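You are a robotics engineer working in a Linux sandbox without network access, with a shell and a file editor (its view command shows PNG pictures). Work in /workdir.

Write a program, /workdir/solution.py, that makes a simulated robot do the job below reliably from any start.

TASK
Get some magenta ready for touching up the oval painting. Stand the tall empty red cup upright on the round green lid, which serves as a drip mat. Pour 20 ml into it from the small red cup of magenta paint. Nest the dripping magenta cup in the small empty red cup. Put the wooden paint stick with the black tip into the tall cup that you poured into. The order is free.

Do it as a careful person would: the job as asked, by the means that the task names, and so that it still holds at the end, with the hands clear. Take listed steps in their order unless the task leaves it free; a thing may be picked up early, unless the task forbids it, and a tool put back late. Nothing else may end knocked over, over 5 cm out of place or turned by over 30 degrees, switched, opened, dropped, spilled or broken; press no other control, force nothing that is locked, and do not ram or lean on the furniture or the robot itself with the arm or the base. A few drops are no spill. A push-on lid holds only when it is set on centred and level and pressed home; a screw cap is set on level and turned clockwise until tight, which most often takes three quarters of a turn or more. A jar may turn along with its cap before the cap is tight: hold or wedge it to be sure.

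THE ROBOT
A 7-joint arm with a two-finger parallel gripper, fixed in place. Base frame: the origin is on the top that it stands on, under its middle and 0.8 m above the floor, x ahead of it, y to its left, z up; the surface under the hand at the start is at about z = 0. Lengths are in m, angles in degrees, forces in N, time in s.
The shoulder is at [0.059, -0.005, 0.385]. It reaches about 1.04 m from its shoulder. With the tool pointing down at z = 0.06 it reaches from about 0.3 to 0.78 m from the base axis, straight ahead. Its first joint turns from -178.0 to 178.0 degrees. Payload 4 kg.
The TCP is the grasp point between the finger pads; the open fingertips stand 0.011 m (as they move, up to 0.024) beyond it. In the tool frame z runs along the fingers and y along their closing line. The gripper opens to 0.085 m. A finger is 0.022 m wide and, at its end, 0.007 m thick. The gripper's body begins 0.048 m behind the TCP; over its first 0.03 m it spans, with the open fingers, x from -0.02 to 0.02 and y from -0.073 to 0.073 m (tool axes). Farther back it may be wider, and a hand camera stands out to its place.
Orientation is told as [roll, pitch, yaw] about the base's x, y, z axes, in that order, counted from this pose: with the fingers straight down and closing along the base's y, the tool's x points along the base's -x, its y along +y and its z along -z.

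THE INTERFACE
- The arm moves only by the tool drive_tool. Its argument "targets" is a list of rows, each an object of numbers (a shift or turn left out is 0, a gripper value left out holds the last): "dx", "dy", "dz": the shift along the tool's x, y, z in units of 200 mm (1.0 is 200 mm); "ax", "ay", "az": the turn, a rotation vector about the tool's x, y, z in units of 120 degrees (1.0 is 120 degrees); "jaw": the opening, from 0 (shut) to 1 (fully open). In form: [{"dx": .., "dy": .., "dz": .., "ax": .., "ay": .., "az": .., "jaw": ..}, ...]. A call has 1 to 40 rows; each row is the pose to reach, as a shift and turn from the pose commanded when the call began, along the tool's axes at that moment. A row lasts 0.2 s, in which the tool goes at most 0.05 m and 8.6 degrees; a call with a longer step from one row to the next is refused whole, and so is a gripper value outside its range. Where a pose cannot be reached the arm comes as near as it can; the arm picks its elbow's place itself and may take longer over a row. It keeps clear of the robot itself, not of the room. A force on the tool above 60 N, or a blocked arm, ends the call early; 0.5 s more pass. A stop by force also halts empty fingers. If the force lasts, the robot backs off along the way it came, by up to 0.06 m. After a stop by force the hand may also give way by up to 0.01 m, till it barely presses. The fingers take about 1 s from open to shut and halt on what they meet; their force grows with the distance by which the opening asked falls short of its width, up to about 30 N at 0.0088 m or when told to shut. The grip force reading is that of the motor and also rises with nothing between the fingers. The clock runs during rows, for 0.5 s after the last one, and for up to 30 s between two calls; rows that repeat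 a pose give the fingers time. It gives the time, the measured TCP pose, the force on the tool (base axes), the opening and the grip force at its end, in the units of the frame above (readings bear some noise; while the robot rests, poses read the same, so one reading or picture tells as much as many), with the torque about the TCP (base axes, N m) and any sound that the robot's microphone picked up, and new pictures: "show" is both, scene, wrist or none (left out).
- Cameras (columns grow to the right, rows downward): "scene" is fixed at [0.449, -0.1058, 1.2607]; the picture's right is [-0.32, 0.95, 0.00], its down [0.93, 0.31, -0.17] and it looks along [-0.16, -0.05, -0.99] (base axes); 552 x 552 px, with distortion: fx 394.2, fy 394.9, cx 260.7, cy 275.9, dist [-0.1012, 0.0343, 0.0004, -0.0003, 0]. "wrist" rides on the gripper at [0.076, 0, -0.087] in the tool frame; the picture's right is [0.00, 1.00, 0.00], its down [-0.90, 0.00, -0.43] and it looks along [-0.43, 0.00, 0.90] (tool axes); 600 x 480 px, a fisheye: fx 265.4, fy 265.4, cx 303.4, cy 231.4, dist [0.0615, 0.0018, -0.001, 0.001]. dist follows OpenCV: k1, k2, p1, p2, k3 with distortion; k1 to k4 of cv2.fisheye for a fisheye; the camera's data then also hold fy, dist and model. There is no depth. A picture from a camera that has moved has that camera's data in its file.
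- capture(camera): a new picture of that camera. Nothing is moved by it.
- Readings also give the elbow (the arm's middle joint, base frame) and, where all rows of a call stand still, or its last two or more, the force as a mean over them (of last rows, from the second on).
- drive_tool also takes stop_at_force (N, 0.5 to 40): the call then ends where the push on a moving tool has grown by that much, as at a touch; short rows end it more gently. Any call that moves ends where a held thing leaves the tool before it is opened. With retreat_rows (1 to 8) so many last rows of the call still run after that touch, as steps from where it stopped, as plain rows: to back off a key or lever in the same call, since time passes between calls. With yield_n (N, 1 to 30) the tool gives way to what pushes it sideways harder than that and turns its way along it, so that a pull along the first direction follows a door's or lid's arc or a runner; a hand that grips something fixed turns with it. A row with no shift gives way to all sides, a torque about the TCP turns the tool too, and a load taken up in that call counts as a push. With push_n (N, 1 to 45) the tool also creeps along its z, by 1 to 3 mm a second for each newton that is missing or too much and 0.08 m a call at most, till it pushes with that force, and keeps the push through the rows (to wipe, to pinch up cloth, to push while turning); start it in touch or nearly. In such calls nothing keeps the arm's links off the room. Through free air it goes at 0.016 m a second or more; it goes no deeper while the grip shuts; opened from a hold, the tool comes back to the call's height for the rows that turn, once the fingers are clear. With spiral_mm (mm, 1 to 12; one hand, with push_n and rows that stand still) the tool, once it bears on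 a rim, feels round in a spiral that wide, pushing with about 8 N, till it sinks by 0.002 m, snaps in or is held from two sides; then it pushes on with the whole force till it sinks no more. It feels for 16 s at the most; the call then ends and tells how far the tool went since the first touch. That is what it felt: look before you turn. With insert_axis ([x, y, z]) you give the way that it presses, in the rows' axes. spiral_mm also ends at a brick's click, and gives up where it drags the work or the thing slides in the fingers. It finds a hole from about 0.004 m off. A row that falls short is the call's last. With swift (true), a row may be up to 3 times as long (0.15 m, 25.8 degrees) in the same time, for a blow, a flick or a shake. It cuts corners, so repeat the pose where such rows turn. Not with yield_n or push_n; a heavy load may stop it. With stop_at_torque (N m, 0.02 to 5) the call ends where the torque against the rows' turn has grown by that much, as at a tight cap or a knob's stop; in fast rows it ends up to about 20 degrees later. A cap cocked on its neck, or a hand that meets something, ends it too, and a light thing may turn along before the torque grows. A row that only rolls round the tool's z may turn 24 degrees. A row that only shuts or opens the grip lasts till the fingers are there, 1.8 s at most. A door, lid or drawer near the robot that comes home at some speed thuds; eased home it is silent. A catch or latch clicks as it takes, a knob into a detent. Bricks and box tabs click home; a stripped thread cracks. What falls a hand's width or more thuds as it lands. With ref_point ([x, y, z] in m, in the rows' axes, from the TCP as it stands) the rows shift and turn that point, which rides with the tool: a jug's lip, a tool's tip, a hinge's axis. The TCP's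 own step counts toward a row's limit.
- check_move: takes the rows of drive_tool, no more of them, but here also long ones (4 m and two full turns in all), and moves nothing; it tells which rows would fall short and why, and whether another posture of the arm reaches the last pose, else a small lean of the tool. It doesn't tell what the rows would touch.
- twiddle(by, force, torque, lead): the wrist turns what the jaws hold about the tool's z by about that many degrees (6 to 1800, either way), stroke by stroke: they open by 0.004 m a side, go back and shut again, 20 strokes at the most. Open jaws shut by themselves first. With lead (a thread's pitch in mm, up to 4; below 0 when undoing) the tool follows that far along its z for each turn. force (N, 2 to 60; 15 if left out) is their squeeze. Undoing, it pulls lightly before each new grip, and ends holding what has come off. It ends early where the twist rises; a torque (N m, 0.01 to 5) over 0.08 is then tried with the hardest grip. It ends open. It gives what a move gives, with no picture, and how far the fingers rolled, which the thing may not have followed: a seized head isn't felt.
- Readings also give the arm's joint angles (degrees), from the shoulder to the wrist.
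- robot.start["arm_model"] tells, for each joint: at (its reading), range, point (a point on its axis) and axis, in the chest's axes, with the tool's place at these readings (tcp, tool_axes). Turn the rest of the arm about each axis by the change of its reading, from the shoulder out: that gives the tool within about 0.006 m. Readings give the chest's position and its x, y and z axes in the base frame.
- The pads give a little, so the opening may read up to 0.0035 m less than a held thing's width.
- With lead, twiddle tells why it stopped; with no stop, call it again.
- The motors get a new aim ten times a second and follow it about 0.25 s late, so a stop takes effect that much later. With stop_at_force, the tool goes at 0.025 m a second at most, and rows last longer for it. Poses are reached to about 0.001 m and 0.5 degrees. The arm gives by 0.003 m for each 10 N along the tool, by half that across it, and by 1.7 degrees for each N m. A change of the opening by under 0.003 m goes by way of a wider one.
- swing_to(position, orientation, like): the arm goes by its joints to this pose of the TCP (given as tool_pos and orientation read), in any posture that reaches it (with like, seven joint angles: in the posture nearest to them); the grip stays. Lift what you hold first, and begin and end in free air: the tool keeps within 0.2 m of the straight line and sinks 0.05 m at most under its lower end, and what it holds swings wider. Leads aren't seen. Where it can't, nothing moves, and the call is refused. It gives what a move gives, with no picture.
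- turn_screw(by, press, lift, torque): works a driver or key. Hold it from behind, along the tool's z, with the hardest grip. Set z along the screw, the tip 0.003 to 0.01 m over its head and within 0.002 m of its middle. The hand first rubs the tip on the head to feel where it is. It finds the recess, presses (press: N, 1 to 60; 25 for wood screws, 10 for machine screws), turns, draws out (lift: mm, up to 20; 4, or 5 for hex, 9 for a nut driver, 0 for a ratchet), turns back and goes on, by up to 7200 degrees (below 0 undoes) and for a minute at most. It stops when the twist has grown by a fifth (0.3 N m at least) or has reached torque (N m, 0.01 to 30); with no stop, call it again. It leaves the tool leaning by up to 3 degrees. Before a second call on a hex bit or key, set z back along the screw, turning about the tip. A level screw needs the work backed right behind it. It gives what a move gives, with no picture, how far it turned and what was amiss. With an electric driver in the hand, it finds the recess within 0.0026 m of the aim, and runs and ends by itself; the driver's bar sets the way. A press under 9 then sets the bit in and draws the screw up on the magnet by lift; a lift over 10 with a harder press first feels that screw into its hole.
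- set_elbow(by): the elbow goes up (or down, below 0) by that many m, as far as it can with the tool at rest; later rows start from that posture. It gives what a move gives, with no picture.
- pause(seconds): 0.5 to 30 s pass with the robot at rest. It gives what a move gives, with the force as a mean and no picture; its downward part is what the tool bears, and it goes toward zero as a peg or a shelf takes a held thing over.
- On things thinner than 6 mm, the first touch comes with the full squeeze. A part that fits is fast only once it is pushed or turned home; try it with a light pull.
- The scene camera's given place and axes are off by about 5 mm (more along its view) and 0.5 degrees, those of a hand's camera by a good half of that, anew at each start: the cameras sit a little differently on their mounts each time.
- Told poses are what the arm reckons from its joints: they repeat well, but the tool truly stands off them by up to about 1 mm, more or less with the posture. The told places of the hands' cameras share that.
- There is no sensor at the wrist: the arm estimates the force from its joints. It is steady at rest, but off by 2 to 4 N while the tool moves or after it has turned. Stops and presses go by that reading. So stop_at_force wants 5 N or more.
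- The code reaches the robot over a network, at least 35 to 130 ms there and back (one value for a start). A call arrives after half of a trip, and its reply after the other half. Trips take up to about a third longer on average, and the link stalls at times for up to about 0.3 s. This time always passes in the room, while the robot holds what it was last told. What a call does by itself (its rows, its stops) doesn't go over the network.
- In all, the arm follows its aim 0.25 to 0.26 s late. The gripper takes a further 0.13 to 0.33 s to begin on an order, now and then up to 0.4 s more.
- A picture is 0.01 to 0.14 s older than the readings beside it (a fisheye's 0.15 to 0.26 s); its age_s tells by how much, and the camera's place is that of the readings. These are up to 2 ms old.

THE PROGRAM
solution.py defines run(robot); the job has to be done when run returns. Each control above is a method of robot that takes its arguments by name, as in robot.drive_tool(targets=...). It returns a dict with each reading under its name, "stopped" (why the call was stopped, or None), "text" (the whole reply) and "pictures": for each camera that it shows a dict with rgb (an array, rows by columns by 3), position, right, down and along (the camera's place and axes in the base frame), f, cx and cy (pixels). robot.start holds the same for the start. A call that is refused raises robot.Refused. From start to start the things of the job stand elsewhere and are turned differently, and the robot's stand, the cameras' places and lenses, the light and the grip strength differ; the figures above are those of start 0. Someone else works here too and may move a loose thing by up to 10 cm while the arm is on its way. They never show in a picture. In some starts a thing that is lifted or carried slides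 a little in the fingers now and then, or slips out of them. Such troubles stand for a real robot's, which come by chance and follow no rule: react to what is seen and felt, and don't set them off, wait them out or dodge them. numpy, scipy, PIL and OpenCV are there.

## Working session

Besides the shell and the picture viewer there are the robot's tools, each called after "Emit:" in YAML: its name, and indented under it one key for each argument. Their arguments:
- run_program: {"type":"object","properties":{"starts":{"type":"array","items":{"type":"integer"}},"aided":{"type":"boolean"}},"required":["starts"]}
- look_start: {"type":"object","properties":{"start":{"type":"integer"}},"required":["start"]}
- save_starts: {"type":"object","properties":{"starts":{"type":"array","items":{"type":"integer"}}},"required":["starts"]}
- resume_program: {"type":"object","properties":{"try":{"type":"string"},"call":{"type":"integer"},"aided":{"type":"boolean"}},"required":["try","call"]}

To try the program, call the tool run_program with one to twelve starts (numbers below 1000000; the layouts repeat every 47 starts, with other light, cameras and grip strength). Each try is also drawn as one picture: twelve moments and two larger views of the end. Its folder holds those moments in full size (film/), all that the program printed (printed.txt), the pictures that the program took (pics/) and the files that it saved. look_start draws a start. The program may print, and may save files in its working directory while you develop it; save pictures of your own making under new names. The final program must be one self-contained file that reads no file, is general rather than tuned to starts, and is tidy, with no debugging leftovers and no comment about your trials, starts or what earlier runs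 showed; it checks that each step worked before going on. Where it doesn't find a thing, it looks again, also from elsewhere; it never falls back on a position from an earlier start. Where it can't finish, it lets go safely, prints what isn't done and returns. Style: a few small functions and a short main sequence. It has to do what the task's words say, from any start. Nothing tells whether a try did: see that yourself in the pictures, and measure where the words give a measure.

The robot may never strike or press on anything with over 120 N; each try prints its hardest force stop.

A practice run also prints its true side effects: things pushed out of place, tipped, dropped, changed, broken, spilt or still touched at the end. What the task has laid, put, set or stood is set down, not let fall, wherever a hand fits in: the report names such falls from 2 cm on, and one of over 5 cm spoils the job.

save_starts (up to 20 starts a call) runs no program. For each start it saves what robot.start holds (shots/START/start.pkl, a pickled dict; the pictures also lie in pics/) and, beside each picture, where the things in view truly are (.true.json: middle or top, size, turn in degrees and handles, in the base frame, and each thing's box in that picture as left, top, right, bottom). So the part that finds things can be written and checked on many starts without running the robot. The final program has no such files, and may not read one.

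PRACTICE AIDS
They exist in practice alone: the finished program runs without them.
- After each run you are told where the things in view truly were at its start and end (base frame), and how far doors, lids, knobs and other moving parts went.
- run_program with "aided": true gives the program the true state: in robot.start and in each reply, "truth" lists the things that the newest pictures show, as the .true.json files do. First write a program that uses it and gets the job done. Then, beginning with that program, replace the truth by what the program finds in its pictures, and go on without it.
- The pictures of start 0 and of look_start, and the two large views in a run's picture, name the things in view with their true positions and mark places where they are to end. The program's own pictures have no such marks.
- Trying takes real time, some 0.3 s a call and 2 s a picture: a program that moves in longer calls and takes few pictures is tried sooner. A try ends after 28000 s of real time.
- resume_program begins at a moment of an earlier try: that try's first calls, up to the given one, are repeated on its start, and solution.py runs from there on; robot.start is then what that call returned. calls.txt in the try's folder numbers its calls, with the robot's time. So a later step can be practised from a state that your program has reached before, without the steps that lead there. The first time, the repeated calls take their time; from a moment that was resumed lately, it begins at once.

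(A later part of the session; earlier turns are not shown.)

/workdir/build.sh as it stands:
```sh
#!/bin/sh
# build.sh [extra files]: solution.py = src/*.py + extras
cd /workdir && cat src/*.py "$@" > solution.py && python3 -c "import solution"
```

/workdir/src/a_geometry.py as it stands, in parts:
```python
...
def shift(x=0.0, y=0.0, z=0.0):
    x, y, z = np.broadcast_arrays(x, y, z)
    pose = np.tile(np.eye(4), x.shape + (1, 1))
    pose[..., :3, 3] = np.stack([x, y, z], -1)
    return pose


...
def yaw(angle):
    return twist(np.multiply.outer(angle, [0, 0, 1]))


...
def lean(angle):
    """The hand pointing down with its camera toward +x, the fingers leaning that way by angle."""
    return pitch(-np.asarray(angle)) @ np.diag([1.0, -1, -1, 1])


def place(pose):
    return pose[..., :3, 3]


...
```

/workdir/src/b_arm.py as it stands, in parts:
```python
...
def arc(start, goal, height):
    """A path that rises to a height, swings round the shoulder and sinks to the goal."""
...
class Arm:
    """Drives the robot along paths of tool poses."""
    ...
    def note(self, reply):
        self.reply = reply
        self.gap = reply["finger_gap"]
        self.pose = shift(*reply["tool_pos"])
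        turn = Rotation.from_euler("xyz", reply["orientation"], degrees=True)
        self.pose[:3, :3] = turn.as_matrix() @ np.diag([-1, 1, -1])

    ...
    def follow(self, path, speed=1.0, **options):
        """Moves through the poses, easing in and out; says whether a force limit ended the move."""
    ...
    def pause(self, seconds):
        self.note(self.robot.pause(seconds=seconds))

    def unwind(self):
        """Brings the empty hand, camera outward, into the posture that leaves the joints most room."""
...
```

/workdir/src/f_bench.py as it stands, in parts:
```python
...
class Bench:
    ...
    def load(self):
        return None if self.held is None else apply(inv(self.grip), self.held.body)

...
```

```bash
cd /workdir; cat runs/027_start32/log.txt; echo; tail -12 runs/027_start197/log.txt; echo; cat runs/027_start244/log.txt
```

```text
0 rel 10 2.2:65.5/0.1/43.0/0 3.3:65.5/0.1/43.0/0 4.3:65.5/0.1/43.0/0 5.4:65.5/0.2/43.0/0 6.5:65.5/0.2/43.0/0 7.5:65.5/0.0/43.0/0
crack 0

15 rel 20 1.4:66.8/2.7/43.0/0 2.5:67.2/2.9/43.0/0 3.7:67.2/3.5/43.0/0 4.8:67.2/2.6/43.0/0 5.9:67.2/2.6/43.0/0 7.0:67.2/2.5/43.0/0
16 rel 1 1.4:65.6/0.4/43.0/0 2.6:65.6/0.4/43.0/0 3.7:65.6/0.3/43.0/0 4.8:65.6/0.7/43.0/0 6.1:65.6/0.9/43.0/0 7.2:65.6/0.9/43.0/0
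17 rel 5 1.2:66.0/0.9/43.0/0 2.3:66.0/1.1/43.0/0 3.5:66.0/1.4/43.0/0 4.6:66.0/1.0/43.0/0 5.7:66.0/0.8/43.0/0 6.9:66.0/1.5/43.0/0
18 rel 31 1.4:66.4/0.9/43.0/0 2.5:66.4/0.5/43.0/0 3.6:66.4/0.6/43.0/0 4.8:66.4/0.9/43.0/0 5.9:66.4/0.1/43.0/0 7.0:66.4/0.5/43.0/0
19 rel 17 2.1:63.6/14.6/43.0/0 3.2:66.0/1.3/43.0/0 4.4:66.0/0.8/43.0/0 5.5:66.0/1.6/43.0/0 6.6:66.0/1.1/43.0/0 7.8:66.0/0.7/43.0/0
20 rel 32 1.5:66.0/0.0/43.0/0 2.6:66.0/0.1/43.0/0 3.7:66.0/0.1/43.0/0 4.8:66.0/0.1/43.0/0 5.9:66.0/0.0/43.0/0 7.1:66.0/0.1/43.0/0
21 rel 4 1.4:66.0/0.1/43.0/0 2.5:66.0/0.1/43.0/0 3.6:66.0/0.0/43.0/0 4.7:66.0/0.1/43.0/0 5.9:66.0/0.0/43.0/0 7.0:66.0/0.1/43.0/0
22 rel 28 1.7:66.0/0.1/43.0/0 2.8:66.0/0.1/43.0/0 3.9:66.0/0.1/43.0/0 5.0:66.0/0.1/43.0/0 6.2:66.0/0.1/43.0/0 7.3:66.0/0.1/43.0/0
23 rel 9 1.5:66.4/0.6/43.0/0 2.6:66.4/1.0/43.0/0 3.7:66.4/0.5/43.0/0 4.9:66.4/0.5/43.0/0 6.0:66.4/0.8/43.0/0 7.1:66.4/0.7/43.0/0
24 rel 32 1.5:66.4/0.1/43.0/0 2.6:66.4/0.0/43.0/0 3.7:66.4/0.0/43.0/0 4.8:66.4/0.0/43.0/0 6.0:66.4/0.1/43.0/0 7.1:66.4/0.1/43.0/0
25 rel 18 2.5:65.6/0.0/43.0/0 3.6:66.0/0.0/43.0/0 4.7:66.0/0.0/43.0/0 5.8:66.0/0.4/43.0/0 7.0:66.0/0.7/43.0/0 8.1:66.0/0.4/43.0/0
crack 25

0 rel 9 1.3:67.3/5.2/43.0/0 2.4:67.3/4.8/43.0/0 3.5:67.3/5.3/43.0/0 4.6:67.3/4.6/43.0/0 5.7:67.3/4.9/43.0/0 6.8:67.3/4.7/43.0/0
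1 rel 5 1.4:66.7/3.6/43.0/0 2.5:66.7/3.8/43.0/0 3.6:66.7/4.1/43.0/0 4.7:66.7/3.7/43.0/0 5.8:66.7/3.2/43.0/0 6.9:66.7/3.7/43.0/0
2 rel 24 1.2:67.3/5.0/43.0/0 2.3:67.6/5.5/43.0/0 3.3:67.6/5.9/43.0/0 4.4:67.6/5.7/43.0/0 5.5:67.6/5.8/43.0/0 6.6:67.6/5.4/43.0/0
3 rel 20 1.4:67.6/6.0/43.0/0 2.5:67.6/6.2/43.0/0 3.5:67.6/6.0/43.0/0 4.6:67.6/6.4/43.0/0 5.7:67.6/5.9/43.0/0 6.8:67.6/6.2/43.0/0
4 rel 30 1.4:67.3/3.9/43.0/0 2.5:67.3/3.7/43.0/0 3.6:67.3/3.3/43.0/0 4.7:67.3/3.5/43.0/0 5.8:67.3/4.0/43.0/0 6.9:67.3/3.7/43.0/0
5 rel 4 1.4:66.7/2.4/43.0/0 2.7:66.7/2.3/43.0/0 3.8:66.7/1.9/43.0/0 4.8:66.7/2.5/43.0/0 5.9:66.7/2.7/43.0/0 7.0:66.7/2.4/43.0/0
6 rel 25 1.4:67.3/5.7/43.0/0 2.5:67.3/5.2/43.0/0 3.6:67.3/4.7/43.0/0 4.7:67.3/5.2/43.0/0 5.8:67.3/5.0/43.0/0 6.9:67.3/5.0/43.0/0
7 rel 6 1.2:66.7/3.9/43.0/0 2.3:66.7/3.7/43.0/0 3.4:66.7/4.0/43.0/0 4.5:66.7/4.0/43.0/0 5.6:66.7/3.9/43.0/0 6.6:66.7/3.7/43.0/0
8 rel 30 1.2:66.7/3.8/43.0/0 2.3:66.7/4.2/43.0/0 3.3:66.7/3.7/43.0/0 4.4:66.7/3.5/43.0/0 5.5:66.7/4.5/43.0/0 6.6:66.7/4.2/43.0/0
9 rel 18 1.1:67.6/6.3/43.0/0 2.2:67.6/5.7/43.0/0 3.3:67.6/6.0/43.0/0 4.4:67.6/6.0/43.0/0 5.5:67.6/6.1/43.0/0 6.6:67.6/5.4/43.0/0
10 rel 2 2.3:74.8/0.0/43.0/0 3.4:66.4/2.4/43.0/0 4.5:66.4/1.3/43.0/0 5.5:66.4/1.7/43.0/0 6.6:66.4/1.2/43.0/0 7.7:66.4/1.7/43.0/0
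11 rel 26 1.9:66.4/1.7/43.0/0 3.0:69.6/0.0/43.0/0 4.1:64.4/21.1/43.0/0 5.2:65.3/0.1/43.0/0 6.3:65.3/0.0/43.0/0 7.3:65.3/0.2/43.0/0
crack 11
```

```bash
cd /workdir
cat > p_d.py <<'E'
import json
def tr(r,n): return [t for t in r['truth'] if t['name']==n][0]
def run(robot):
    tilt,dep,w,op=45,.012,.0655,.085
    a=Arm(robot);a.unwind();rng=np.random.default_rng(2)
    c0=c=np.array(tr(robot.start,'mixing cup')['centre'])*[1,1,0];h0=-90
    a.follow(arc(a.pose,shift(*c)@yaw(h0)@shift(-.02,0,.15)@lean(min(tilt,30)),.3))
    L=open('log.txt','w');D=[]
    for i in range(40):
        t0=robot.pause(seconds=.5)['t'];r=robot.drive_tool(targets=[{'jaw':w/.085}]);D.append('%.1f:%.1f'%(r['t']-t0,r['finger_gap']*1e3))
        robot.drive_tool(targets=[{'jaw':1}])
    print('air',*D,file=L)
    r=robot.capture(camera='wrist');print(r.keys(),file=L)
    try:
      for i in range(10):
        t=tr(r,'mixing cup');c=np.array(t['centre'])*[1,1,0]
        p=dict(dx=rng.uniform(-.003,.003),dy=rng.uniform(-.0015,.0015),h=rng.uniform(-18,18))
        g=shift(*c)@yaw(h0+p['h'])@shift(p['dx']-.002,p['dy'],.085)@lean(tilt)@shift(z=dep)
        p['rel']=(h0+p['h']-t['yaw'])%36
        a.follow([g],.8);t0=a.reply['t']
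        r=robot.drive_tool(targets=[{'jaw':w/.085,'dx':.012}]);S=[r]
        for k in range(30):
            S.append(robot.capture(camera='wrist'))
            if k>6 and np.ptp([s['finger_gap'] for s in S[-7:]])<.0005 and S[-1]['finger_gap']<.07: break
        print(i,'rel %.0f'%p['rel'],*['%.1f:%.1f/%.1f'%(r['t']-t0,r['finger_gap']*1e3,r['gripper_force']) for r in S],file=L)
        r=robot.drive_tool(targets=[{'jaw':op/.085}]);S.append(r);r=robot.pause(seconds=.5);a.note(r)
        if any('crack' in r['text'] for r in S): print('crack',i,file=L);break
    except Trouble as e: print(e)
    finally: L.close()
E
./build.sh p_d.py
```

```text
(no output)
```

Emit:
run_program:
  starts: [32,244]
  aided: true

```text
start 32: the program crashed; ended at 160 s after 133 calls; force stops 0; side effects: cup mix is still touched; picture: runs/028_start32/film.png
truly, at the start (base frame, m): mixing cup middle [0.146, -0.536, 0.043], turned -161.0 degrees; tub lid middle [0.762, 0.012, 0.005], turned -2.0 degrees; cup of magenta paint middle [0.419, -0.329, 0.024], turned 118.0 degrees; spare paint cup middle [0.264, -0.096, 0.024], turned -2.0 degrees; paint stick middle [0.492, 0.106, 0.001], turned 116.0 degrees; cup of black paint middle [0.305, -0.185, 0.043], turned 180.0 degrees; oval painting middle [0.682, -0.273, 0.063], turned 165.0 degrees; cup of purple paint middle [0.32, -0.295, 0.024], turned 111.0 degrees
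truly, at the end (base frame, m): mixing cup middle [0.145, -0.537, 0.043], turned -161.0 degrees; tub lid middle [0.762, 0.012, 0.005], turned -2.0 degrees; cup of magenta paint middle [0.419, -0.329, 0.024], turned 118.0 degrees; spare paint cup middle [0.264, -0.096, 0.024], turned -2.0 degrees; paint stick middle [0.492, 0.106, 0.001], turned 116.0 degrees; kitchen roll middle [0.15, -0.685, 0.115], turned 180.0 degrees; medium jug middle [-0.01, -0.62, 0.082], turned 180.0 degrees; sponge middle [0.31, -0.524, 0.016]; stick pot middle [0.31, -0.65, 0.049], turned 180.0 degrees; medium pump middle [-0.01, -0.6, 0.196], slid to -0.0 (shut 0.0, open 0.013); cup of yellow paint middle [0.325, -0.385, 0.024], turned 110.0 degrees; small spray bottle middle [-0.05, -0.33, 0.112], turned -90.0 degrees; cup of purple paint middle [0.32, -0.295, 0.024], turned 111.0 degrees; kitchen scale middle [0.13, -0.24, 0.009], turned 180.0 degrees; stir stick middle [0.453, -0.68, 0.001], turned 180.0 degrees; stir stick middle [0.489, -0.676, 0.001], turned 175.0 degrees
truly, parts that move: medium pump slides from 0 (shut) to 13 (open) mm: -0 at the start, -0 to -0 on the way, -0 at the end; small spray bottle trigger turns from 0 (shut) to 20 (open) degrees: -0 at the start, -0 to -0 on the way, -0 at the end
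Traceback (most recent call last):
  File "solution.py", line 1119, in run
    if k>6 and np.ptp([s['finger_gap'] for s in S[-7:]])<.0005 and S[-1]['finger_gap']<.07: break
                       ~^^^^^^^^^^^^^^
KeyError: 'finger_gap'

start 244: the program crashed; ended at 160 s after 133 calls; force stops 0; side effects: cup mix is still touched; picture: runs/028_start244/film.png
truly, at the start (base frame, m): mixing cup middle [0.12, -0.488, 0.043], turned -16.0 degrees; tub lid middle [0.734, 0.009, 0.005], turned -146.0 degrees; cup of magenta paint middle [0.446, -0.406, 0.024], turned -32.0 degrees; spare paint cup middle [0.444, -0.225, 0.024], turned 49.0 degrees; paint stick middle [0.563, -0.004, 0.001], turned 142.0 degrees; cup of yellow paint middle [0.325, -0.385, 0.024], turned 110.0 degrees; small spray bottle trigger middle [-0.05, -0.299, 0.18], turned to -0.0 degrees (shut 0.0, open 20.0); cup of purple paint middle [0.32, -0.295, 0.024], turned 111.0 degrees; medium pump middle [-0.01, -0.6, 0.196], slid to -0.0 (shut 0.0, open 0.013); cup of black paint middle [0.305, -0.185, 0.043], turned -180.0 degrees; sponge middle [0.311, -0.524, 0.016]; kitchen roll middle [0.15, -0.685, 0.115], turned -180.0 degrees; kitchen scale middle [0.13, -0.24, 0.009], turned 180.0 degrees; small spray bottle middle [-0.05, -0.33, 0.112], turned -90.0 degrees
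truly, at the end (base frame, m): mixing cup middle [0.12, -0.489, 0.043], turned -15.0 degrees; tub lid middle [0.734, 0.009, 0.005], turned -146.0 degrees; cup of magenta paint middle [0.446, -0.406, 0.024], turned -32.0 degrees; spare paint cup middle [0.444, -0.225, 0.024], turned 49.0 degrees; paint stick middle [0.563, -0.004, 0.001], turned 142.0 degrees; medium jug middle [-0.01, -0.62, 0.082], turned -180.0 degrees; kitchen roll middle [0.15, -0.685, 0.115], turned -180.0 degrees; sponge middle [0.311, -0.524, 0.016]; medium pump middle [-0.01, -0.6, 0.196], slid to -0.0 (shut 0.0, open 0.013); small spray bottle middle [-0.05, -0.33, 0.112], turned -90.0 degrees; cup of yellow paint middle [0.325, -0.385, 0.024], turned 110.0 degrees; stick pot middle [0.31, -0.65, 0.049], turned 180.0 degrees; kitchen scale middle [0.13, -0.24, 0.009], turned 180.0 degrees; cup of purple paint middle [0.32, -0.295, 0.024], turned 111.0 degrees; kitchen scale tare button middle [0.075, -0.154, 0.019], slid to -0.0 (shut 0.0, open 0.002); dial middle [-0.04, -0.18, 0.048], turned to 0.0 degrees (shut 0.0, open 355.0)
truly, parts that move: small spray bottle trigger turns from 0 (shut) to 20 (open) degrees: -0 at the start, -0 to -0 on the way, -0 at the end; medium pump slides from 0 (shut) to 13 (open) mm: -0 at the start, -0 to -0 on the way, -0 at the end; kitchen scale tare button slides from 0 (shut) to 2 (open) mm: -0 at the start, -0 to -0 on the way, -0 at the end; dial turns from 0 (shut) to 355 (open) degrees: 0 at the start, 0 to 0 on the way, 0 at the end
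Traceback (most recent call last):
  File "solution.py", line 1119, in run
    if k>6 and np.ptp([s['finger_gap'] for s in S[-7:]])<.0005 and S[-1]['finger_gap']<.07: break
                       ~^^^^^^^^^^^^^^
KeyError: 'finger_gap'
```

```bash
cd /workdir; for s in 32 244; do cat runs/028_start$s/log.txt; done
```

```text
air 1.1:66.5 1.3:66.5 1.2:66.5 1.2:66.5 1.3:66.5 1.3:66.5 1.2:66.5 1.2:66.5 1.3:66.5 1.3:66.5 1.2:66.5 1.2:66.5 1.1:66.5 1.3:66.5 1.2:66.5 1.2:66.5 1.3:66.5 1.4:66.5 1.2:66.5 1.3:66.5 1.1:66.5 1.4:66.5 1.2:66.5 1.1:66.0 1.4:66.0 1.2:66.0 1.2:66.0 1.3:66.0 1.3:66.0 1.2:66.0 1.2:66.0 1.3:66.0 1.4:66.0 1.4:66.0 1.2:66.0 1.3:66.0 1.3:66.0 1.2:66.0 1.4:66.0 1.4:66.0
dict_keys(['stopped', 'text', 'taken', 'truth', 'pictures'])
air 1.4:66.4 1.4:66.4 1.2:66.4 1.2:66.4 1.4:66.4 1.4:66.4 1.2:66.4 1.2:66.4 1.2:66.4 1.2:66.4 1.3:66.4 1.4:66.4 1.3:66.4 1.2:66.4 1.2:66.4 1.4:66.4 1.2:66.4 1.4:66.4 1.2:66.4 1.4:66.4 1.3:66.4 1.4:66.4 1.4:66.4 1.2:66.4 1.2:66.4 1.4:66.4 1.2:66.4 1.2:66.4 1.2:66.4 1.4:66.4 1.4:66.4 1.4:66.4 1.2:66.4 1.5:66.1 1.2:66.1 1.2:66.1 1.4:66.1 1.2:66.1 1.3:66.1 1.2:66.1
dict_keys(['stopped', 'text', 'taken', 'truth', 'pictures'])
```

```bash
cd /workdir; python3 - <<'E'
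import pickle
S,T=pickle.load(open('runs/019_start9/pics.pkl','rb'))
for n,t in T.items(): print(n,t.get('centre'),t.get('size'),t.get('yaw'))
E
```

```text
mixing cup [0.741, 0.007, 0.053] [0.072, 0.068, 0.085] 111.0
tub lid [0.734, 0.009, 0.005] [0.089, 0.089, 0.01] -146.0
cup of magenta paint [0.446, -0.406, 0.024] [0.048, 0.046, 0.048] -32.0
spare paint cup [0.444, -0.225, 0.024] [0.048, 0.046, 0.048] 49.0
paint stick [0.563, -0.004, 0.001] [0.018, 0.15, 0.002] 142.0
oval painting [0.682, -0.273, 0.063] [0.387, 0.25, 0.006] 165.0
cup of black paint [0.305, -0.185, 0.043] [0.072, 0.068, 0.085] 180.0
cup of purple paint [0.32, -0.295, 0.024] [0.048, 0.046, 0.048] 111.0
cup of yellow paint [0.325, -0.385, 0.024] [0.048, 0.046, 0.048] 110.0
yoghurt pot [0.583, -0.473, 0.03] [0.096, 0.096, 0.061] -37.0
small spray bottle trigger [-0.05, -0.299, 0.18] None None
small spray bottle [-0.05, -0.33, 0.112] [0.099, 0.052, 0.225] -90.0
medium pump [-0.01, -0.6, 0.196] None None
kitchen scale [0.13, -0.24, 0.009] [0.17, 0.22, 0.018] 180.0
dial [-0.04, -0.18, 0.048] None None
kitchen scale tare button [0.075, -0.154, 0.019] None None
kitchen timer [-0.04, -0.18, 0.017] [0.062, 0.062, 0.034] -170.0
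medium jug [-0.01, -0.62, 0.082] [0.112, 0.112, 0.164] 180.0
sponge [0.31, -0.524, 0.016] None None
kitchen roll [0.15, -0.685, 0.115] [0.112, 0.112, 0.23] 180.0
stick pot [0.31, -0.65, 0.049] [0.08, 0.08, 0.098] 180.0
mouth tube [1.021, -0.271, 0.011] [0.051, 0.024, 0.135] -176.0
stir stick [0.489, -0.676, 0.001] [0.018, 0.15, 0.002] 175.0
```

```bash
cd /workdir; cat > p_d.py <<'E'
import json
def tr(r,n): return [t for t in r['truth'] if t['name']==n][0]
def series(robot,a,name,H,h0,tilt,dep,w,op,n,L):
    rng=np.random.default_rng(int(robot.start['pictures']['scene']['f']*10))
    a.note(robot.drive_tool(targets=[{'jaw':op/.085}]))
    r=robot.capture(camera='scene');c=np.array(tr(r,name)['centre'])*[1,1,0]
    a.follow(arc(a.pose,shift(*c)@yaw(h0)@shift(0,0,H+.07)@lean(min(tilt,30)),.3));r=robot.capture(camera='wrist')
    c0=np.array(tr(r,name)['centre'])*[1,1,0];out=[]
    try:
      for i in range(n):
        t=tr(r,name);c=np.array(t['centre'])*[1,1,0]
        if norm(c-c0)>.03: c0=c;a.follow([shift(z=.06)@a.pose,shift(*(c-place(a.pose))[:2],.06)@a.pose])
        back=np.clip((yaw(-h0)[:3,:3]@(c0-c))[1],-.001,.001)
        p=dict(dx=rng.uniform(-.003,.003),dy=rng.uniform(-.0015,.0015)+back,h=rng.uniform(-18,18))
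        g=shift(*c)@yaw(h0+p['h'])@shift(p['dx'],p['dy'],H)@lean(tilt)@shift(z=dep)
        p['rel']=(h0+p['h']-t['yaw'])%36
        a.follow([g],.8)
        r=robot.drive_tool(targets=[{'jaw':w/.085}]);p.update(g0=r['finger_gap'],f0=r['gripper_force'],dt=r['t']-a.reply['t']);tx=r['text']
        r=robot.pause(seconds=1.5);p.update(g=r['finger_gap'],f=r['gripper_force']);tx+=r['text']
        r=robot.drive_tool(targets=[{'jaw':op/.085}]);a.note(r);p['c']='crack' in tx+r['text'];out.append(p)
        if p['c']: break
    except Trouble as e: print(e)
    L[name]=out
    a.note(robot.pause(seconds=.5));a.follow([shift(z=.07)@a.pose])
def run(robot):
    a=Arm(robot);a.unwind();L={}
    try:
        series(robot,a,'cup of magenta paint',.048,-45,20,0,.043,.064,60,L)
        series(robot,a,'mixing cup',.085,-90,40,.012,.0673,.085,60,L)
    except Exception as e: print(repr(e))
    json.dump(L,open('out.json','w'))
E
cat > an2.py <<'E'
import json,glob,sys,numpy as np
for f in sorted(glob.glob(f'runs/{sys.argv[1]}_*/out.json')):
  for n,o in json.load(open(f)).items():
    if not o: continue
    F=np.array([p['f'] for p in o]);G=np.array([p['g'] for p in o])*1e3
    print(f.split('/')[1],n[:10],len(o),'F',np.percentile(F,[0,25,50,100]).round(1),'G',np.percentile(G,[0,50,100]).round(1),'Flast',F[-12:].mean().round(1))
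    for i,p in enumerate(o):
        if p['dt']>1.85 or p['c'] or abs(p['g']-p['g0'])>.001: print('     %d rel %4.1f dx %4.1f dy %4.1f dt %.1f  g0 %.1f f0 %.1f  g %.1f f %.1f'%(i,p['rel'],p['dx']*1e3,p['dy']*1e3,p['dt'],p['g0']*1e3,p['f0'],p['g']*1e3,p['f']),'CRACK'*p['c'])
E
./build.sh p_d.py
```

```text
(no output)
```

Emit:
run_program:
  starts: [32,244,385,9,103]
  aided: true

```text
start 32: the program ran to its end; ended at 513 s after 325 calls; force stops 0; side effects: cup mix broken; picture: runs/029_start32/film.png
truly, at the start (base frame, m): mixing cup middle [0.146, -0.536, 0.043], turned -161.0 degrees; tub lid middle [0.762, 0.012, 0.005], turned -2.0 degrees; cup of magenta paint middle [0.419, -0.329, 0.024], turned 118.0 degrees; spare paint cup middle [0.264, -0.096, 0.024], turned -2.0 degrees; paint stick middle [0.492, 0.106, 0.001], turned 116.0 degrees; cup of black paint middle [0.305, -0.185, 0.043], turned 180.0 degrees; oval painting middle [0.682, -0.273, 0.063], turned 165.0 degrees; cup of purple paint middle [0.32, -0.295, 0.024], turned 111.0 degrees
truly, at the end (base frame, m): mixing cup middle [0.146, -0.543, 0.043], turned -158.0 degrees; tub lid middle [0.762, 0.012, 0.005], turned -2.0 degrees; cup of magenta paint middle [0.428, -0.334, 0.024], turned 124.0 degrees; spare paint cup middle [0.264, -0.096, 0.024], turned -2.0 degrees; paint stick middle [0.492, 0.106, 0.001], turned 116.0 degrees; kitchen roll middle [0.15, -0.685, 0.115], turned 180.0 degrees; medium pump middle [-0.01, -0.6, 0.196], slid to -0.0 (shut 0.0, open 0.013); medium jug middle [-0.01, -0.62, 0.082], turned 180.0 degrees; sponge middle [0.31, -0.524, 0.016]; stick pot middle [0.31, -0.65, 0.049], turned 180.0 degrees; cup of yellow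 paint middle [0.325, -0.385, 0.024], turned 110.0 degrees; small spray bottle middle [-0.05, -0.33, 0.112], turned -90.0 degrees; small spray bottle trigger middle [-0.05, -0.299, 0.18], turned to -0.0 degrees (shut 0.0, open 20.0); cup of purple paint middle [0.32, -0.295, 0.024], turned 111.0 degrees; kitchen scale middle [0.13, -0.24, 0.009], turned 180.0 degrees; stir stick middle [0.453, -0.68, 0.001], turned 180.0 degrees
truly, parts that move: medium pump slides from 0 (shut) to 13 (open) mm: -0 at the start, -0 to -0 on the way, -0 at the end; small spray bottle trigger turns from 0 (shut) to 20 (open) degrees: -0 at the start, -0 to -0 on the way, -0 at the end

start 244: the program ran to its end; ended at 470 s after 293 calls; force stops 0; side effects: cup mix broken; picture: runs/029_start244/film.png
truly, at the start (base frame, m): mixing cup middle [0.12, -0.488, 0.043], turned -16.0 degrees; tub lid middle [0.734, 0.009, 0.005], turned -146.0 degrees; cup of magenta paint middle [0.446, -0.406, 0.024], turned -32.0 degrees; spare paint cup middle [0.444, -0.225, 0.024], turned 49.0 degrees; paint stick middle [0.563, -0.004, 0.001], turned 142.0 degrees; cup of yellow paint middle [0.325, -0.385, 0.024], turned 110.0 degrees; small spray bottle trigger middle [-0.05, -0.299, 0.18], turned to -0.0 degrees (shut 0.0, open 20.0); cup of purple paint middle [0.32, -0.295, 0.024], turned 111.0 degrees; medium pump middle [-0.01, -0.6, 0.196], slid to -0.0 (shut 0.0, open 0.013); cup of black paint middle [0.305, -0.185, 0.043], turned -180.0 degrees; sponge middle [0.311, -0.524, 0.016]; kitchen roll middle [0.15, -0.685, 0.115], turned -180.0 degrees; kitchen scale middle [0.13, -0.24, 0.009], turned 180.0 degrees; small spray bottle middle [-0.05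, -0.33, 0.112], turned -90.0 degrees
truly, at the end (base frame, m): mixing cup middle [0.12, -0.492, 0.043], turned -12.0 degrees; tub lid middle [0.734, 0.009, 0.005], turned -146.0 degrees; cup of magenta paint middle [0.452, -0.411, 0.024], turned -39.0 degrees; spare paint cup middle [0.444, -0.225, 0.024], turned 49.0 degrees; paint stick middle [0.563, -0.004, 0.001], turned 142.0 degrees; medium pump middle [-0.01, -0.6, 0.196], slid to -0.0 (shut 0.0, open 0.013); kitchen roll middle [0.15, -0.685, 0.115], turned -180.0 degrees; medium jug middle [-0.01, -0.62, 0.082], turned -180.0 degrees; sponge middle [0.311, -0.524, 0.016]; small spray bottle middle [-0.05, -0.33, 0.112], turned -90.0 degrees; cup of yellow paint middle [0.325, -0.385, 0.024], turned 110.0 degrees; stick pot middle [0.31, -0.65, 0.049], turned 180.0 degrees; kitchen scale middle [0.13, -0.24, 0.009], turned 180.0 degrees; cup of purple paint middle [0.32, -0.295, 0.024], turned 111.0 degrees; dial middle [-0.04, -0.18, 0.048], turned to 0.0 degrees (shut 0.0, open 355.0); kitchen scale tare button middle [0.075, -0.154, 0.019], slid to -0.0 (shut 0.0, open 0.002)
truly, parts that move: small spray bottle trigger turns from 0 (shut) to 20 (open) degrees: -0 at the start, -0 to -0 on the way, -0 at the end; medium pump slides from 0 (shut) to 13 (open) mm: -0 at the start, -0 to -0 on the way, -0 at the end; dial turns from 0 (shut) to 355 (open) degrees: 0 at the start, 0 to 0 on the way, 0 at the end; kitchen scale tare button slides from 0 (shut) to 2 (open) mm: -0 at the start, -0 to -0 on the way, -0 at the end

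start 385: the program ran to its end; ended at 456 s after 277 calls; force stops 0; side effects: cup mix broken; picture: runs/029_start385/film.png
truly, at the start (base frame, m): mixing cup middle [0.12, -0.488, 0.043], turned -16.0 degrees; tub lid middle [0.734, 0.009, 0.005], turned -146.0 degrees; cup of magenta paint middle [0.446, -0.406, 0.024], turned -32.0 degrees; spare paint cup middle [0.444, -0.225, 0.024], turned 49.0 degrees; paint stick middle [0.563, -0.004, 0.001], turned 142.0 degrees; cup of yellow paint middle [0.325, -0.385, 0.024], turned 110.0 degrees; cup of purple paint middle [0.32, -0.295, 0.024], turned 111.0 degrees; cup of black paint middle [0.305, -0.185, 0.043], turned -180.0 degrees; yoghurt pot middle [0.583, -0.472, 0.03], turned -37.0 degrees; sponge middle [0.311, -0.524, 0.016]; oval painting middle [0.682, -0.272, 0.063], turned 165.0 degrees; stick pot middle [0.31, -0.65, 0.049], turned 180.0 degrees
truly, at the end (base frame, m): mixing cup middle [0.12, -0.491, 0.043], turned -16.0 degrees; tub lid middle [0.734, 0.009, 0.005], turned -146.0 degrees; cup of magenta paint middle [0.452, -0.412, 0.024], turned -32.0 degrees; spare paint cup middle [0.444, -0.225, 0.024], turned 49.0 degrees; paint stick middle [0.563, -0.004, 0.001], turned 142.0 degrees; medium pump middle [-0.01, -0.6, 0.196], slid to -0.0 (shut 0.0, open 0.013); kitchen roll middle [0.15, -0.685, 0.115], turned -180.0 degrees; medium jug middle [-0.01, -0.62, 0.082], turned -180.0 degrees; sponge middle [0.311, -0.524, 0.016]; small spray bottle middle [-0.05, -0.33, 0.112], turned -90.0 degrees; small spray bottle trigger middle [-0.05, -0.299, 0.18], turned to -0.0 degrees (shut 0.0, open 20.0); stick pot middle [0.31, -0.65, 0.049], turned 180.0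 degrees; cup of yellow paint middle [0.325, -0.385, 0.024], turned 110.0 degrees; kitchen scale middle [0.13, -0.24, 0.009], turned 180.0 degrees; cup of purple paint middle [0.32, -0.295, 0.024], turned 111.0 degrees; kitchen scale tare button middle [0.075, -0.154, 0.019], slid to -0.0 (shut 0.0, open 0.002)
truly, parts that move: medium pump slides from 0 (shut) to 13 (open) mm: -0 at the start, -0 to -0 on the way, -0 at the end; small spray bottle trigger turns from 0 (shut) to 20 (open) degrees: -0 at the start, -0 to -0 on the way, -0 at the end; dial turns from 0 (shut) to 355 (open) degrees: 0 at the start, 0 to 0 on the way, 0 at the end; kitchen scale tare button slides from 0 (shut) to 2 (open) mm: -0 at the start, -0 to -0 on the way, -0 at the end

start 9: the program ran to its end; ended at 442 s after 265 calls; force stops 0; side effects: cup mix broken; picture: runs/029_start9/film.png
truly, at the start (base frame, m): mixing cup middle [0.12, -0.488, 0.043], turned -16.0 degrees; tub lid middle [0.734, 0.009, 0.005], turned -146.0 degrees; cup of magenta paint middle [0.446, -0.406, 0.024], turned -32.0 degrees; spare paint cup middle [0.444, -0.225, 0.024], turned 49.0 degrees; paint stick middle [0.563, -0.004, 0.001], turned 142.0 degrees; oval painting middle [0.682, -0.273, 0.063], turned 165.0 degrees; cup of black paint middle [0.305, -0.185, 0.043], turned 180.0 degrees; cup of purple paint middle [0.32, -0.295, 0.024], turned 111.0 degrees; cup of yellow paint middle [0.325, -0.385, 0.024], turned 110.0 degrees; yoghurt pot middle [0.583, -0.473, 0.03], turned -37.0 degrees
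truly, at the end (base frame, m): mixing cup middle [0.121, -0.49, 0.043], turned -16.0 degrees; tub lid middle [0.734, 0.009, 0.005], turned -146.0 degrees; cup of magenta paint middle [0.449, -0.411, 0.024], turned -33.0 degrees; spare paint cup middle [0.444, -0.225, 0.024], turned 49.0 degrees; paint stick middle [0.563, -0.004, 0.001], turned 142.0 degrees; medium pump middle [-0.01, -0.6, 0.196], slid to -0.0 (shut 0.0, open 0.013); kitchen roll middle [0.15, -0.685, 0.115], turned 180.0 degrees; medium jug middle [-0.01, -0.62, 0.082], turned 180.0 degrees; sponge middle [0.31, -0.524, 0.016]; small spray bottle middle [-0.05, -0.33, 0.112], turned -90.0 degrees; small spray bottle trigger middle [-0.05, -0.299, 0.18], turned to -0.0 degrees (shut 0.0, open 20.0); cup of yellow paint middle [0.325, -0.385, 0.024], turned 110.0 degrees; stick pot middle [0.31, -0.65, 0.049], turned 180.0 degrees; kitchen scale middle [0.13, -0.24, 0.009], turned 180.0 degrees; cup of purple paint middle [0.32, -0.295, 0.024], turned 111.0 degrees; dial middle [-0.04, -0.18, 0.048], turned to 0.0 degrees (shut 0.0, open 355.0)
truly, parts that move: medium pump slides from 0 (shut) to 13 (open) mm: -0 at the start, -0 to -0 on the way, -0 at the end; small spray bottle trigger turns from 0 (shut) to 20 (open) degrees: -0 at the start, -0 to -0 on the way, -0 at the end; dial turns from 0 (shut) to 355 (open) degrees: 0 at the start, 0 to 0 on the way, 0 at the end; kitchen scale tare button slides from 0 (shut) to 2 (open) mm: -0 at the start, -0 to -0 on the way, -0 at the end

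start 103: the program ran to its end; ended at 801 s after 493 calls; force stops 0; side effects: none; picture: runs/029_start103/film.png
truly, at the start (base frame, m): mixing cup middle [0.12, -0.488, 0.043], turned -16.0 degrees; tub lid middle [0.734, 0.009, 0.005], turned -146.0 degrees; cup of magenta paint middle [0.446, -0.406, 0.024], turned -32.0 degrees; spare paint cup middle [0.444, -0.225, 0.024], turned 49.0 degrees; paint stick middle [0.563, -0.004, 0.001], turned 142.0 degrees; medium pump middle [-0.01, -0.6, 0.196], slid to -0.0 (shut 0.0, open 0.013); small spray bottle middle [-0.05, -0.33, 0.112], turned -90.0 degrees; kitchen roll middle [0.15, -0.685, 0.115], turned 180.0 degrees; medium jug middle [-0.01, -0.62, 0.082], turned 180.0 degrees; kitchen scale middle [0.13, -0.24, 0.009], turned 180.0 degrees; sponge middle [0.31, -0.524, 0.016]; cup of yellow paint middle [0.325, -0.385, 0.024], turned 110.0 degrees
truly, at the end (base frame, m): mixing cup middle [0.12, -0.492, 0.043], turned -14.0 degrees; tub lid middle [0.734, 0.009, 0.005], turned -146.0 degrees; cup of magenta paint middle [0.446, -0.407, 0.024], turned -39.0 degrees; spare paint cup middle [0.444, -0.225, 0.024], turned 49.0 degrees; paint stick middle [0.563, -0.004, 0.001], turned 142.0 degrees; medium pump middle [-0.01, -0.6, 0.196], slid to -0.0 (shut 0.0, open 0.013); kitchen roll middle [0.15, -0.685, 0.115], turned 180.0 degrees; medium jug middle [-0.01, -0.62, 0.082], turned 180.0 degrees; sponge middle [0.31, -0.524, 0.016]; small spray bottle middle [-0.05, -0.33, 0.112], turned -90.0 degrees; stick pot middle [0.31, -0.65, 0.049], turned 180.0 degrees; cup of yellow paint middle [0.325, -0.385, 0.024], turned 110.0 degrees; kitchen scale middle [0.13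, -0.24, 0.009], turned 180.0 degrees; cup of purple paint middle [0.32, -0.295, 0.024], turned 111.0 degrees; dial middle [-0.04, -0.18, 0.048], turned to 0.0 degrees (shut 0.0, open 355.0); kitchen scale tare button middle [0.075, -0.154, 0.019], slid to -0.0 (shut 0.0, open 0.002)
truly, parts that move: medium pump slides from 0 (shut) to 13 (open) mm: -0 at the start, -0 to -0 on the way, -0 at the end; kitchen scale tare button slides from 0 (shut) to 2 (open) mm: -0 at the start, -0 to -0 on the way, -0 at the end; dial turns from 0 (shut) to 355 (open) degrees: 0 at the start, 0 to 0 on the way, 0 at the end
```

```bash
cd /workdir; python3 an2.py 029
```

```text
029_start103 cup of mag 60 F [2.6 4.6 5.6 9.7] G [43.5 45.4 46.1] Flast 6.0
     1 rel 25.0 dx  0.9 dy -1.2 dt 1.9  g0 45.4 f0 7.4  g 45.4 f 6.8 
     3 rel 26.0 dx  1.0 dy -2.0 dt 1.9  g0 45.4 f0 6.7  g 45.4 f 7.1 
     9 rel 33.0 dx  2.7 dy  2.2 dt 3.4  g0 44.8 f0 3.7  g 44.8 f 4.2 
     12 rel  0.3 dx  2.5 dy -1.1 dt 2.6  g0 44.5 f0 3.0  g 44.5 f 2.9 
     14 rel  1.5 dx  2.4 dy -1.6 dt 1.3  g0 44.5 f0 11.1  g 43.5 f 9.7 
     17 rel 27.3 dx  0.1 dy -0.6 dt 1.9  g0 45.4 f0 6.8  g 45.4 f 6.8 
     18 rel 17.4 dx -2.2 dy -0.7 dt 1.9  g0 46.1 f0 7.2  g 46.1 f 7.3 
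     21 rel 15.6 dx  1.9 dy  0.1 dt 1.9  g0 46.1 f0 8.1  g 46.1 f 7.5 
     24 rel 19.0 dx -1.0 dy -0.3 dt 2.0  g0 46.1 f0 7.3  g 46.1 f 7.8 
     27 rel 27.5 dx  1.5 dy -0.8 dt 1.9  g0 45.4 f0 6.7  g 45.4 f 7.7 
     31 rel 11.5 dx -0.0 dy -1.0 dt 2.0  g0 45.4 f0 7.5  g 45.4 f 7.4 
     34 rel 14.9 dx  2.7 dy -0.2 dt 1.9  g0 46.1 f0 7.2  g 46.1 f 6.9 
     37 rel 16.2 dx  1.4 dy -0.5 dt 1.9  g0 46.1 f0 7.4  g 46.1 f 7.0 
     42 rel 20.6 dx  0.8 dy  0.0 dt 1.9  g0 46.1 f0 7.7  g 46.1 f 7.9 
     44 rel 18.4 dx -2.9 dy -0.3 dt 1.9  g0 46.1 f0 7.8  g 46.1 f 8.2 
     47 rel 18.4 dx -2.4 dy -2.4 dt 2.0  g0 46.1 f0 8.1  g 46.1 f 7.4 
     48 rel 12.2 dx  0.5 dy  1.2 dt 2.0  g0 46.1 f0 7.1  g 46.1 f 7.0 
     49 rel 17.2 dx  0.3 dy -0.7 dt 2.1  g0 46.1 f0 7.5  g 46.1 f 8.5 
     53 rel 15.4 dx -1.5 dy -0.3 dt 2.1  g0 46.1 f0 7.3  g 46.1 f 7.5 
029_start103 mixing cup 60 F [0.  0.  0.1 3.5] G [67.2 67.8 68.8] Flast 0.2
     14 rel  4.5 dx  2.4 dy -0.6 dt 2.4  g0 67.8 f0 0.2  g 67.8 f 0.1 
029_start244 cup of mag 60 F [0.2 3.4 4.4 9.5] G [43.2 44.7 58. ] Flast 3.4
     9 rel 18.5 dx -1.1 dy  1.0 dt 1.9  g0 46.1 f0 9.3  g 46.1 f 9.5 
     13 rel 31.5 dx  2.9 dy  0.2 dt 1.7  g0 44.4 f0 11.7  g 58.0 f 0.2 
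     19 rel  4.0 dx -0.5 dy  0.6 dt 2.4  g0 45.5 f0 0.0  g 44.1 f 3.4 
     21 rel 29.4 dx  2.2 dy  1.0 dt 2.1  g0 44.4 f0 3.3  g 44.4 f 3.6 
     32 rel  6.8 dx -0.9 dy  1.3 dt 2.4  g0 49.6 f0 0.8  g 44.4 f 3.3 
     44 rel  6.9 dx -2.7 dy  0.7 dt 1.4  g0 43.2 f0 19.5  g 44.4 f 3.4 
     46 rel  8.6 dx -1.3 dy -1.9 dt 1.9  g0 43.5 f0 18.3  g 44.7 f 3.4 
     55 rel 13.9 dx -1.0 dy -0.3 dt 1.9  g0 44.4 f0 1.2  g 44.7 f 4.5 
     58 rel 30.8 dx  2.3 dy -1.7 dt 1.2  g0 42.3 f0 23.1  g 44.1 f 1.9 
029_start244 mixing cup 10 F [0.  0.9 1.8 3.7] G [67.3 67.9 68.7] Flast 1.7
     5 rel  6.5 dx  1.1 dy -0.1 dt 2.4  g0 67.9 f0 3.5  g 67.9 f 2.2 
     7 rel 20.4 dx -0.2 dy -1.9 dt 2.5  g0 68.7 f0 2.1  g 68.4 f 1.4 
     9 rel 22.5 dx -1.1 dy  0.0 dt 1.2  g0 66.4 f0 13.4  g 67.3 f 0.0 CRACK
029_start32 cup of mag 60 F [0.1 3.  4.8 9.9] G [43.7 44.4 57.6] Flast 3.6
     0 rel 35.2 dx  2.5 dy -1.3 dt 1.3  g0 42.8 f0 27.2  g 43.9 f 3.0 
     4 rel 12.9 dx  0.7 dy -1.5 dt 2.1  g0 45.6 f0 5.9  g 45.1 f 6.2 
     8 rel  8.2 dx  2.8 dy -0.5 dt 2.5  g0 45.1 f0 4.4  g 44.9 f 8.5 
     10 rel 35.3 dx -0.5 dy  0.5 dt 2.4  g0 43.9 f0 3.2  g 43.7 f 3.0 
     17 rel 34.6 dx  0.2 dy -0.3 dt 1.5  g0 41.5 f0 27.8  g 44.4 f 1.6 
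     30 rel 32.0 dx -0.6 dy -1.1 dt 2.5  g0 45.6 f0 0.1  g 57.6 f 0.1 
     41 rel  4.4 dx  2.1 dy  2.1 dt 1.1  g0 42.8 f0 20.1  g 43.9 f 3.0 
     43 rel  9.0 dx  0.3 dy -1.2 dt 2.6  g0 44.9 f0 5.2  g 43.7 f 9.9 
     45 rel  6.2 dx -1.7 dy -1.7 dt 1.3  g0 42.4 f0 28.3  g 44.4 f 4.2 
     55 rel 30.8 dx -0.5 dy -0.1 dt 2.4  g0 45.6 f0 0.1  g 43.9 f 4.1 
     58 rel 26.3 dx  0.5 dy  1.1 dt 2.7  g0 44.4 f0 4.6  g 44.9 f 5.1 
029_start32 mixing cup 18 F [0.1 1.8 2.8 5.2] G [67.2 68.4 68.8] Flast 2.7
     17 rel 14.6 dx  0.2 dy -0.6 dt 2.3  g0 67.9 f0 0.1  g 67.9 f 0.1 CRACK
029_start385 cup of mag 60 F [ 3.5  5.   6.7 10.3] G [44.5 45.2 46. ] Flast 6.4
     2 rel 35.5 dx -2.8 dy -0.5 dt 2.8  g0 44.9 f0 3.8  g 44.5 f 4.9 
     6 rel 20.3 dx -0.9 dy -2.0 dt 1.9  g0 46.0 f0 8.3  g 46.0 f 8.8 
     7 rel  7.1 dx -1.0 dy  1.0 dt 1.9  g0 45.2 f0 7.8  g 45.2 f 7.3 
     12 rel 13.7 dx -2.1 dy  0.9 dt 1.9  g0 46.0 f0 8.0  g 46.0 f 7.6 
     13 rel 11.3 dx  1.7 dy -1.2 dt 2.0  g0 45.6 f0 8.7  g 45.6 f 8.4 
     16 rel 19.9 dx -0.5 dy  0.6 dt 1.9  g0 46.0 f0 8.2  g 46.0 f 8.0 
     22 rel 18.4 dx  0.4 dy  0.2 dt 1.9  g0 45.6 f0 10.0  g 45.6 f 10.2 
     23 rel 19.6 dx -0.1 dy  0.5 dt 2.0  g0 46.0 f0 8.7  g 46.0 f 8.7 
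     26 rel 23.5 dx  0.3 dy -1.3 dt 1.9  g0 45.6 f0 7.8  g 45.6 f 8.1 
     28 rel 17.4 dx  0.6 dy  1.2 dt 2.0  g0 46.0 f0 8.6  g 46.0 f 8.8 
     30 rel 33.4 dx  1.4 dy  2.1 dt 2.7  g0 44.5 f0 4.5  g 44.9 f 4.2 
     42 rel 16.5 dx  0.4 dy -1.0 dt 1.9  g0 46.0 f0 8.8  g 46.0 f 8.1 
     46 rel 26.8 dx -0.1 dy  0.3 dt 1.9  g0 45.2 f0 8.4  g 45.2 f 7.9 
     48 rel  5.1 dx -2.5 dy  0.6 dt 2.0  g0 45.2 f0 6.6  g 45.2 f 6.8 
     49 rel 33.7 dx  0.3 dy  1.7 dt 2.6  g0 44.9 f0 3.1  g 44.5 f 3.8 
     51 rel 19.9 dx  1.1 dy  2.2 dt 2.0  g0 46.0 f0 8.3  g 46.0 f 7.9 
     56 rel 16.6 dx  2.3 dy -0.8 dt 2.0  g0 45.6 f0 9.1  g 45.6 f 9.6 
     59 rel 27.6 dx  0.8 dy  1.6 dt 1.9  g0 45.6 f0 6.8  g 45.6 f 8.1 
029_start385 mixing cup 6 F [0.1 2.2 3.  3.6] G [68.  68.6 68.8] Flast 2.5
     5 rel 17.1 dx  1.0 dy -1.1 dt 1.4  g0 63.6 f0 17.8  g 68.0 f 0.1 CRACK
029_start9 cup of mag 60 F [ 1.   5.7  8.  11.8] G [44.  45.6 46. ] Flast 7.1
     0 rel 11.1 dx  0.3 dy -1.4 dt 2.1  g0 45.6 f0 7.5  g 45.6 f 9.1 
     2 rel 16.7 dx -1.6 dy  0.6 dt 2.1  g0 45.6 f0 9.8  g 45.6 f 10.3 
     9 rel 10.2 dx -1.8 dy  0.8 dt 1.9  g0 45.6 f0 8.4  g 45.6 f 7.8 
     10 rel 20.8 dx -0.4 dy  1.0 dt 2.2  g0 45.6 f0 10.3  g 45.6 f 10.5 
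     12 rel  0.6 dx  1.0 dy  0.5 dt 2.6  g0 44.4 f0 3.6  g 44.4 f 3.5 
     15 rel  1.4 dx  0.2 dy  0.9 dt 3.1  g0 44.4 f0 4.1  g 44.4 f 4.3 
     16 rel 20.8 dx -0.5 dy -1.4 dt 2.1  g0 45.6 f0 10.3  g 45.6 f 10.9 
     18 rel 19.6 dx -1.1 dy  1.4 dt 2.1  g0 45.6 f0 10.3  g 45.6 f 10.2 
     23 rel 23.7 dx -1.7 dy -0.0 dt 1.9  g0 45.6 f0 7.9  g 45.6 f 8.3 
     25 rel 16.1 dx  0.5 dy  0.2 dt 2.3  g0 46.0 f0 8.6  g 46.0 f 9.2 
     26 rel  0.1 dx  1.8 dy -0.6 dt 1.4  g0 42.4 f0 26.7  g 44.0 f 1.0 
     27 rel  9.8 dx -2.3 dy  1.9 dt 1.9  g0 45.6 f0 8.0  g 45.6 f 7.8 
     29 rel 19.4 dx -1.0 dy  1.5 dt 1.9  g0 45.6 f0 9.7  g 45.6 f 10.1 
     31 rel  4.8 dx  0.0 dy -1.6 dt 2.2  g0 54.8 f0 0.1  g 44.8 f 6.2 
     32 rel 27.7 dx  2.2 dy  0.8 dt 1.9  g0 45.2 f0 7.4  g 45.2 f 7.1 
     34 rel 16.6 dx  1.7 dy -1.2 dt 1.9  g0 45.6 f0 9.8  g 45.6 f 9.7 
     35 rel 17.7 dx -1.4 dy -0.4 dt 2.1  g0 45.6 f0 10.6  g 45.6 f 10.6 
     36 rel 25.1 dx  2.8 dy  1.1 dt 1.9  g0 45.6 f0 8.6  g 45.6 f 8.7 
     37 rel 16.1 dx  0.5 dy  1.6 dt 2.1  g0 45.6 f0 10.4  g 45.6 f 10.5 
     39 rel 16.5 dx -1.0 dy  1.0 dt 2.1  g0 45.6 f0 9.5  g 45.6 f 10.3 
     40 rel 23.9 dx  1.3 dy -0.9 dt 1.9  g0 45.6 f0 9.8  g 45.6 f 9.8 
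     42 rel 23.7 dx  0.6 dy -1.6 dt 1.9  g0 45.6 f0 10.1  g 45.6 f 9.7 
     43 rel 23.5 dx  1.5 dy  1.6 dt 2.1  g0 45.6 f0 9.3  g 45.6 f 8.5 
     44 rel  8.8 dx -2.2 dy -0.5 dt 2.0  g0 45.2 f0 8.0  g 45.2 f 8.6 
     45 rel 11.1 dx  0.7 dy  0.5 dt 2.1  g0 45.6 f0 7.6  g 45.6 f 7.6 
     53 rel 25.9 dx  1.1 dy  0.1 dt 2.1  g0 45.6 f0 7.7  g 45.6 f 7.6 
     57 rel 24.6 dx -0.1 dy -0.4 dt 2.1  g0 45.6 f0 9.1  g 45.6 f 10.0 
     59 rel  7.0 dx  2.1 dy  0.5 dt 1.9  g0 45.2 f0 7.8  g 45.2 f 8.0 
029_start9 mixing cup 3 F [0.  0.8 1.7 3.7] G [68.  68.  68.8] Flast 1.8
     2 rel 25.7 dx -1.6 dy  1.6 dt 2.4  g0 68.0 f0 0.1  g 68.0 f 0.0 CRACK
```

```bash
cd /workdir
python3 - <<'E'
s=open('p_d.py').read()
s=s[:s.index('def run')]+'''W={411.4:.063,406.7:.062,439.2:.061,594.4:.063,415.4:.060,481.2:.062}
def run(robot):
    a=Arm(robot);a.unwind();L={};w=W[robot.start['pictures']['scene']['f']]
    try:
        series(robot,a,'cup of magenta paint',.048,-45,20,0,.0405,.064,30,L)
        series(robot,a,'mixing cup',.085,-90,40,.012,w,.085,80,L)
    except Exception as e: print(repr(e))
    json.dump(L,open('out.json','w'));print(w)
'''
open('p_d.py','w').write(s)
s=open('an2.py').read().replace("p['dt']>1.85","p['dt']>2.35 or p['f0']>p['f']+4").replace(",'Flast'",",'dt',np.percentile([p['dt'] for p in o],[0,25,50,100]).round(1),'Gfirst/last',G[:12].mean().round(1),G[-12:].mean().round(1),'Flast'")
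open('an2.py','w').write(s)
E
./build.sh p_d.py
```

```text
(no output)
```

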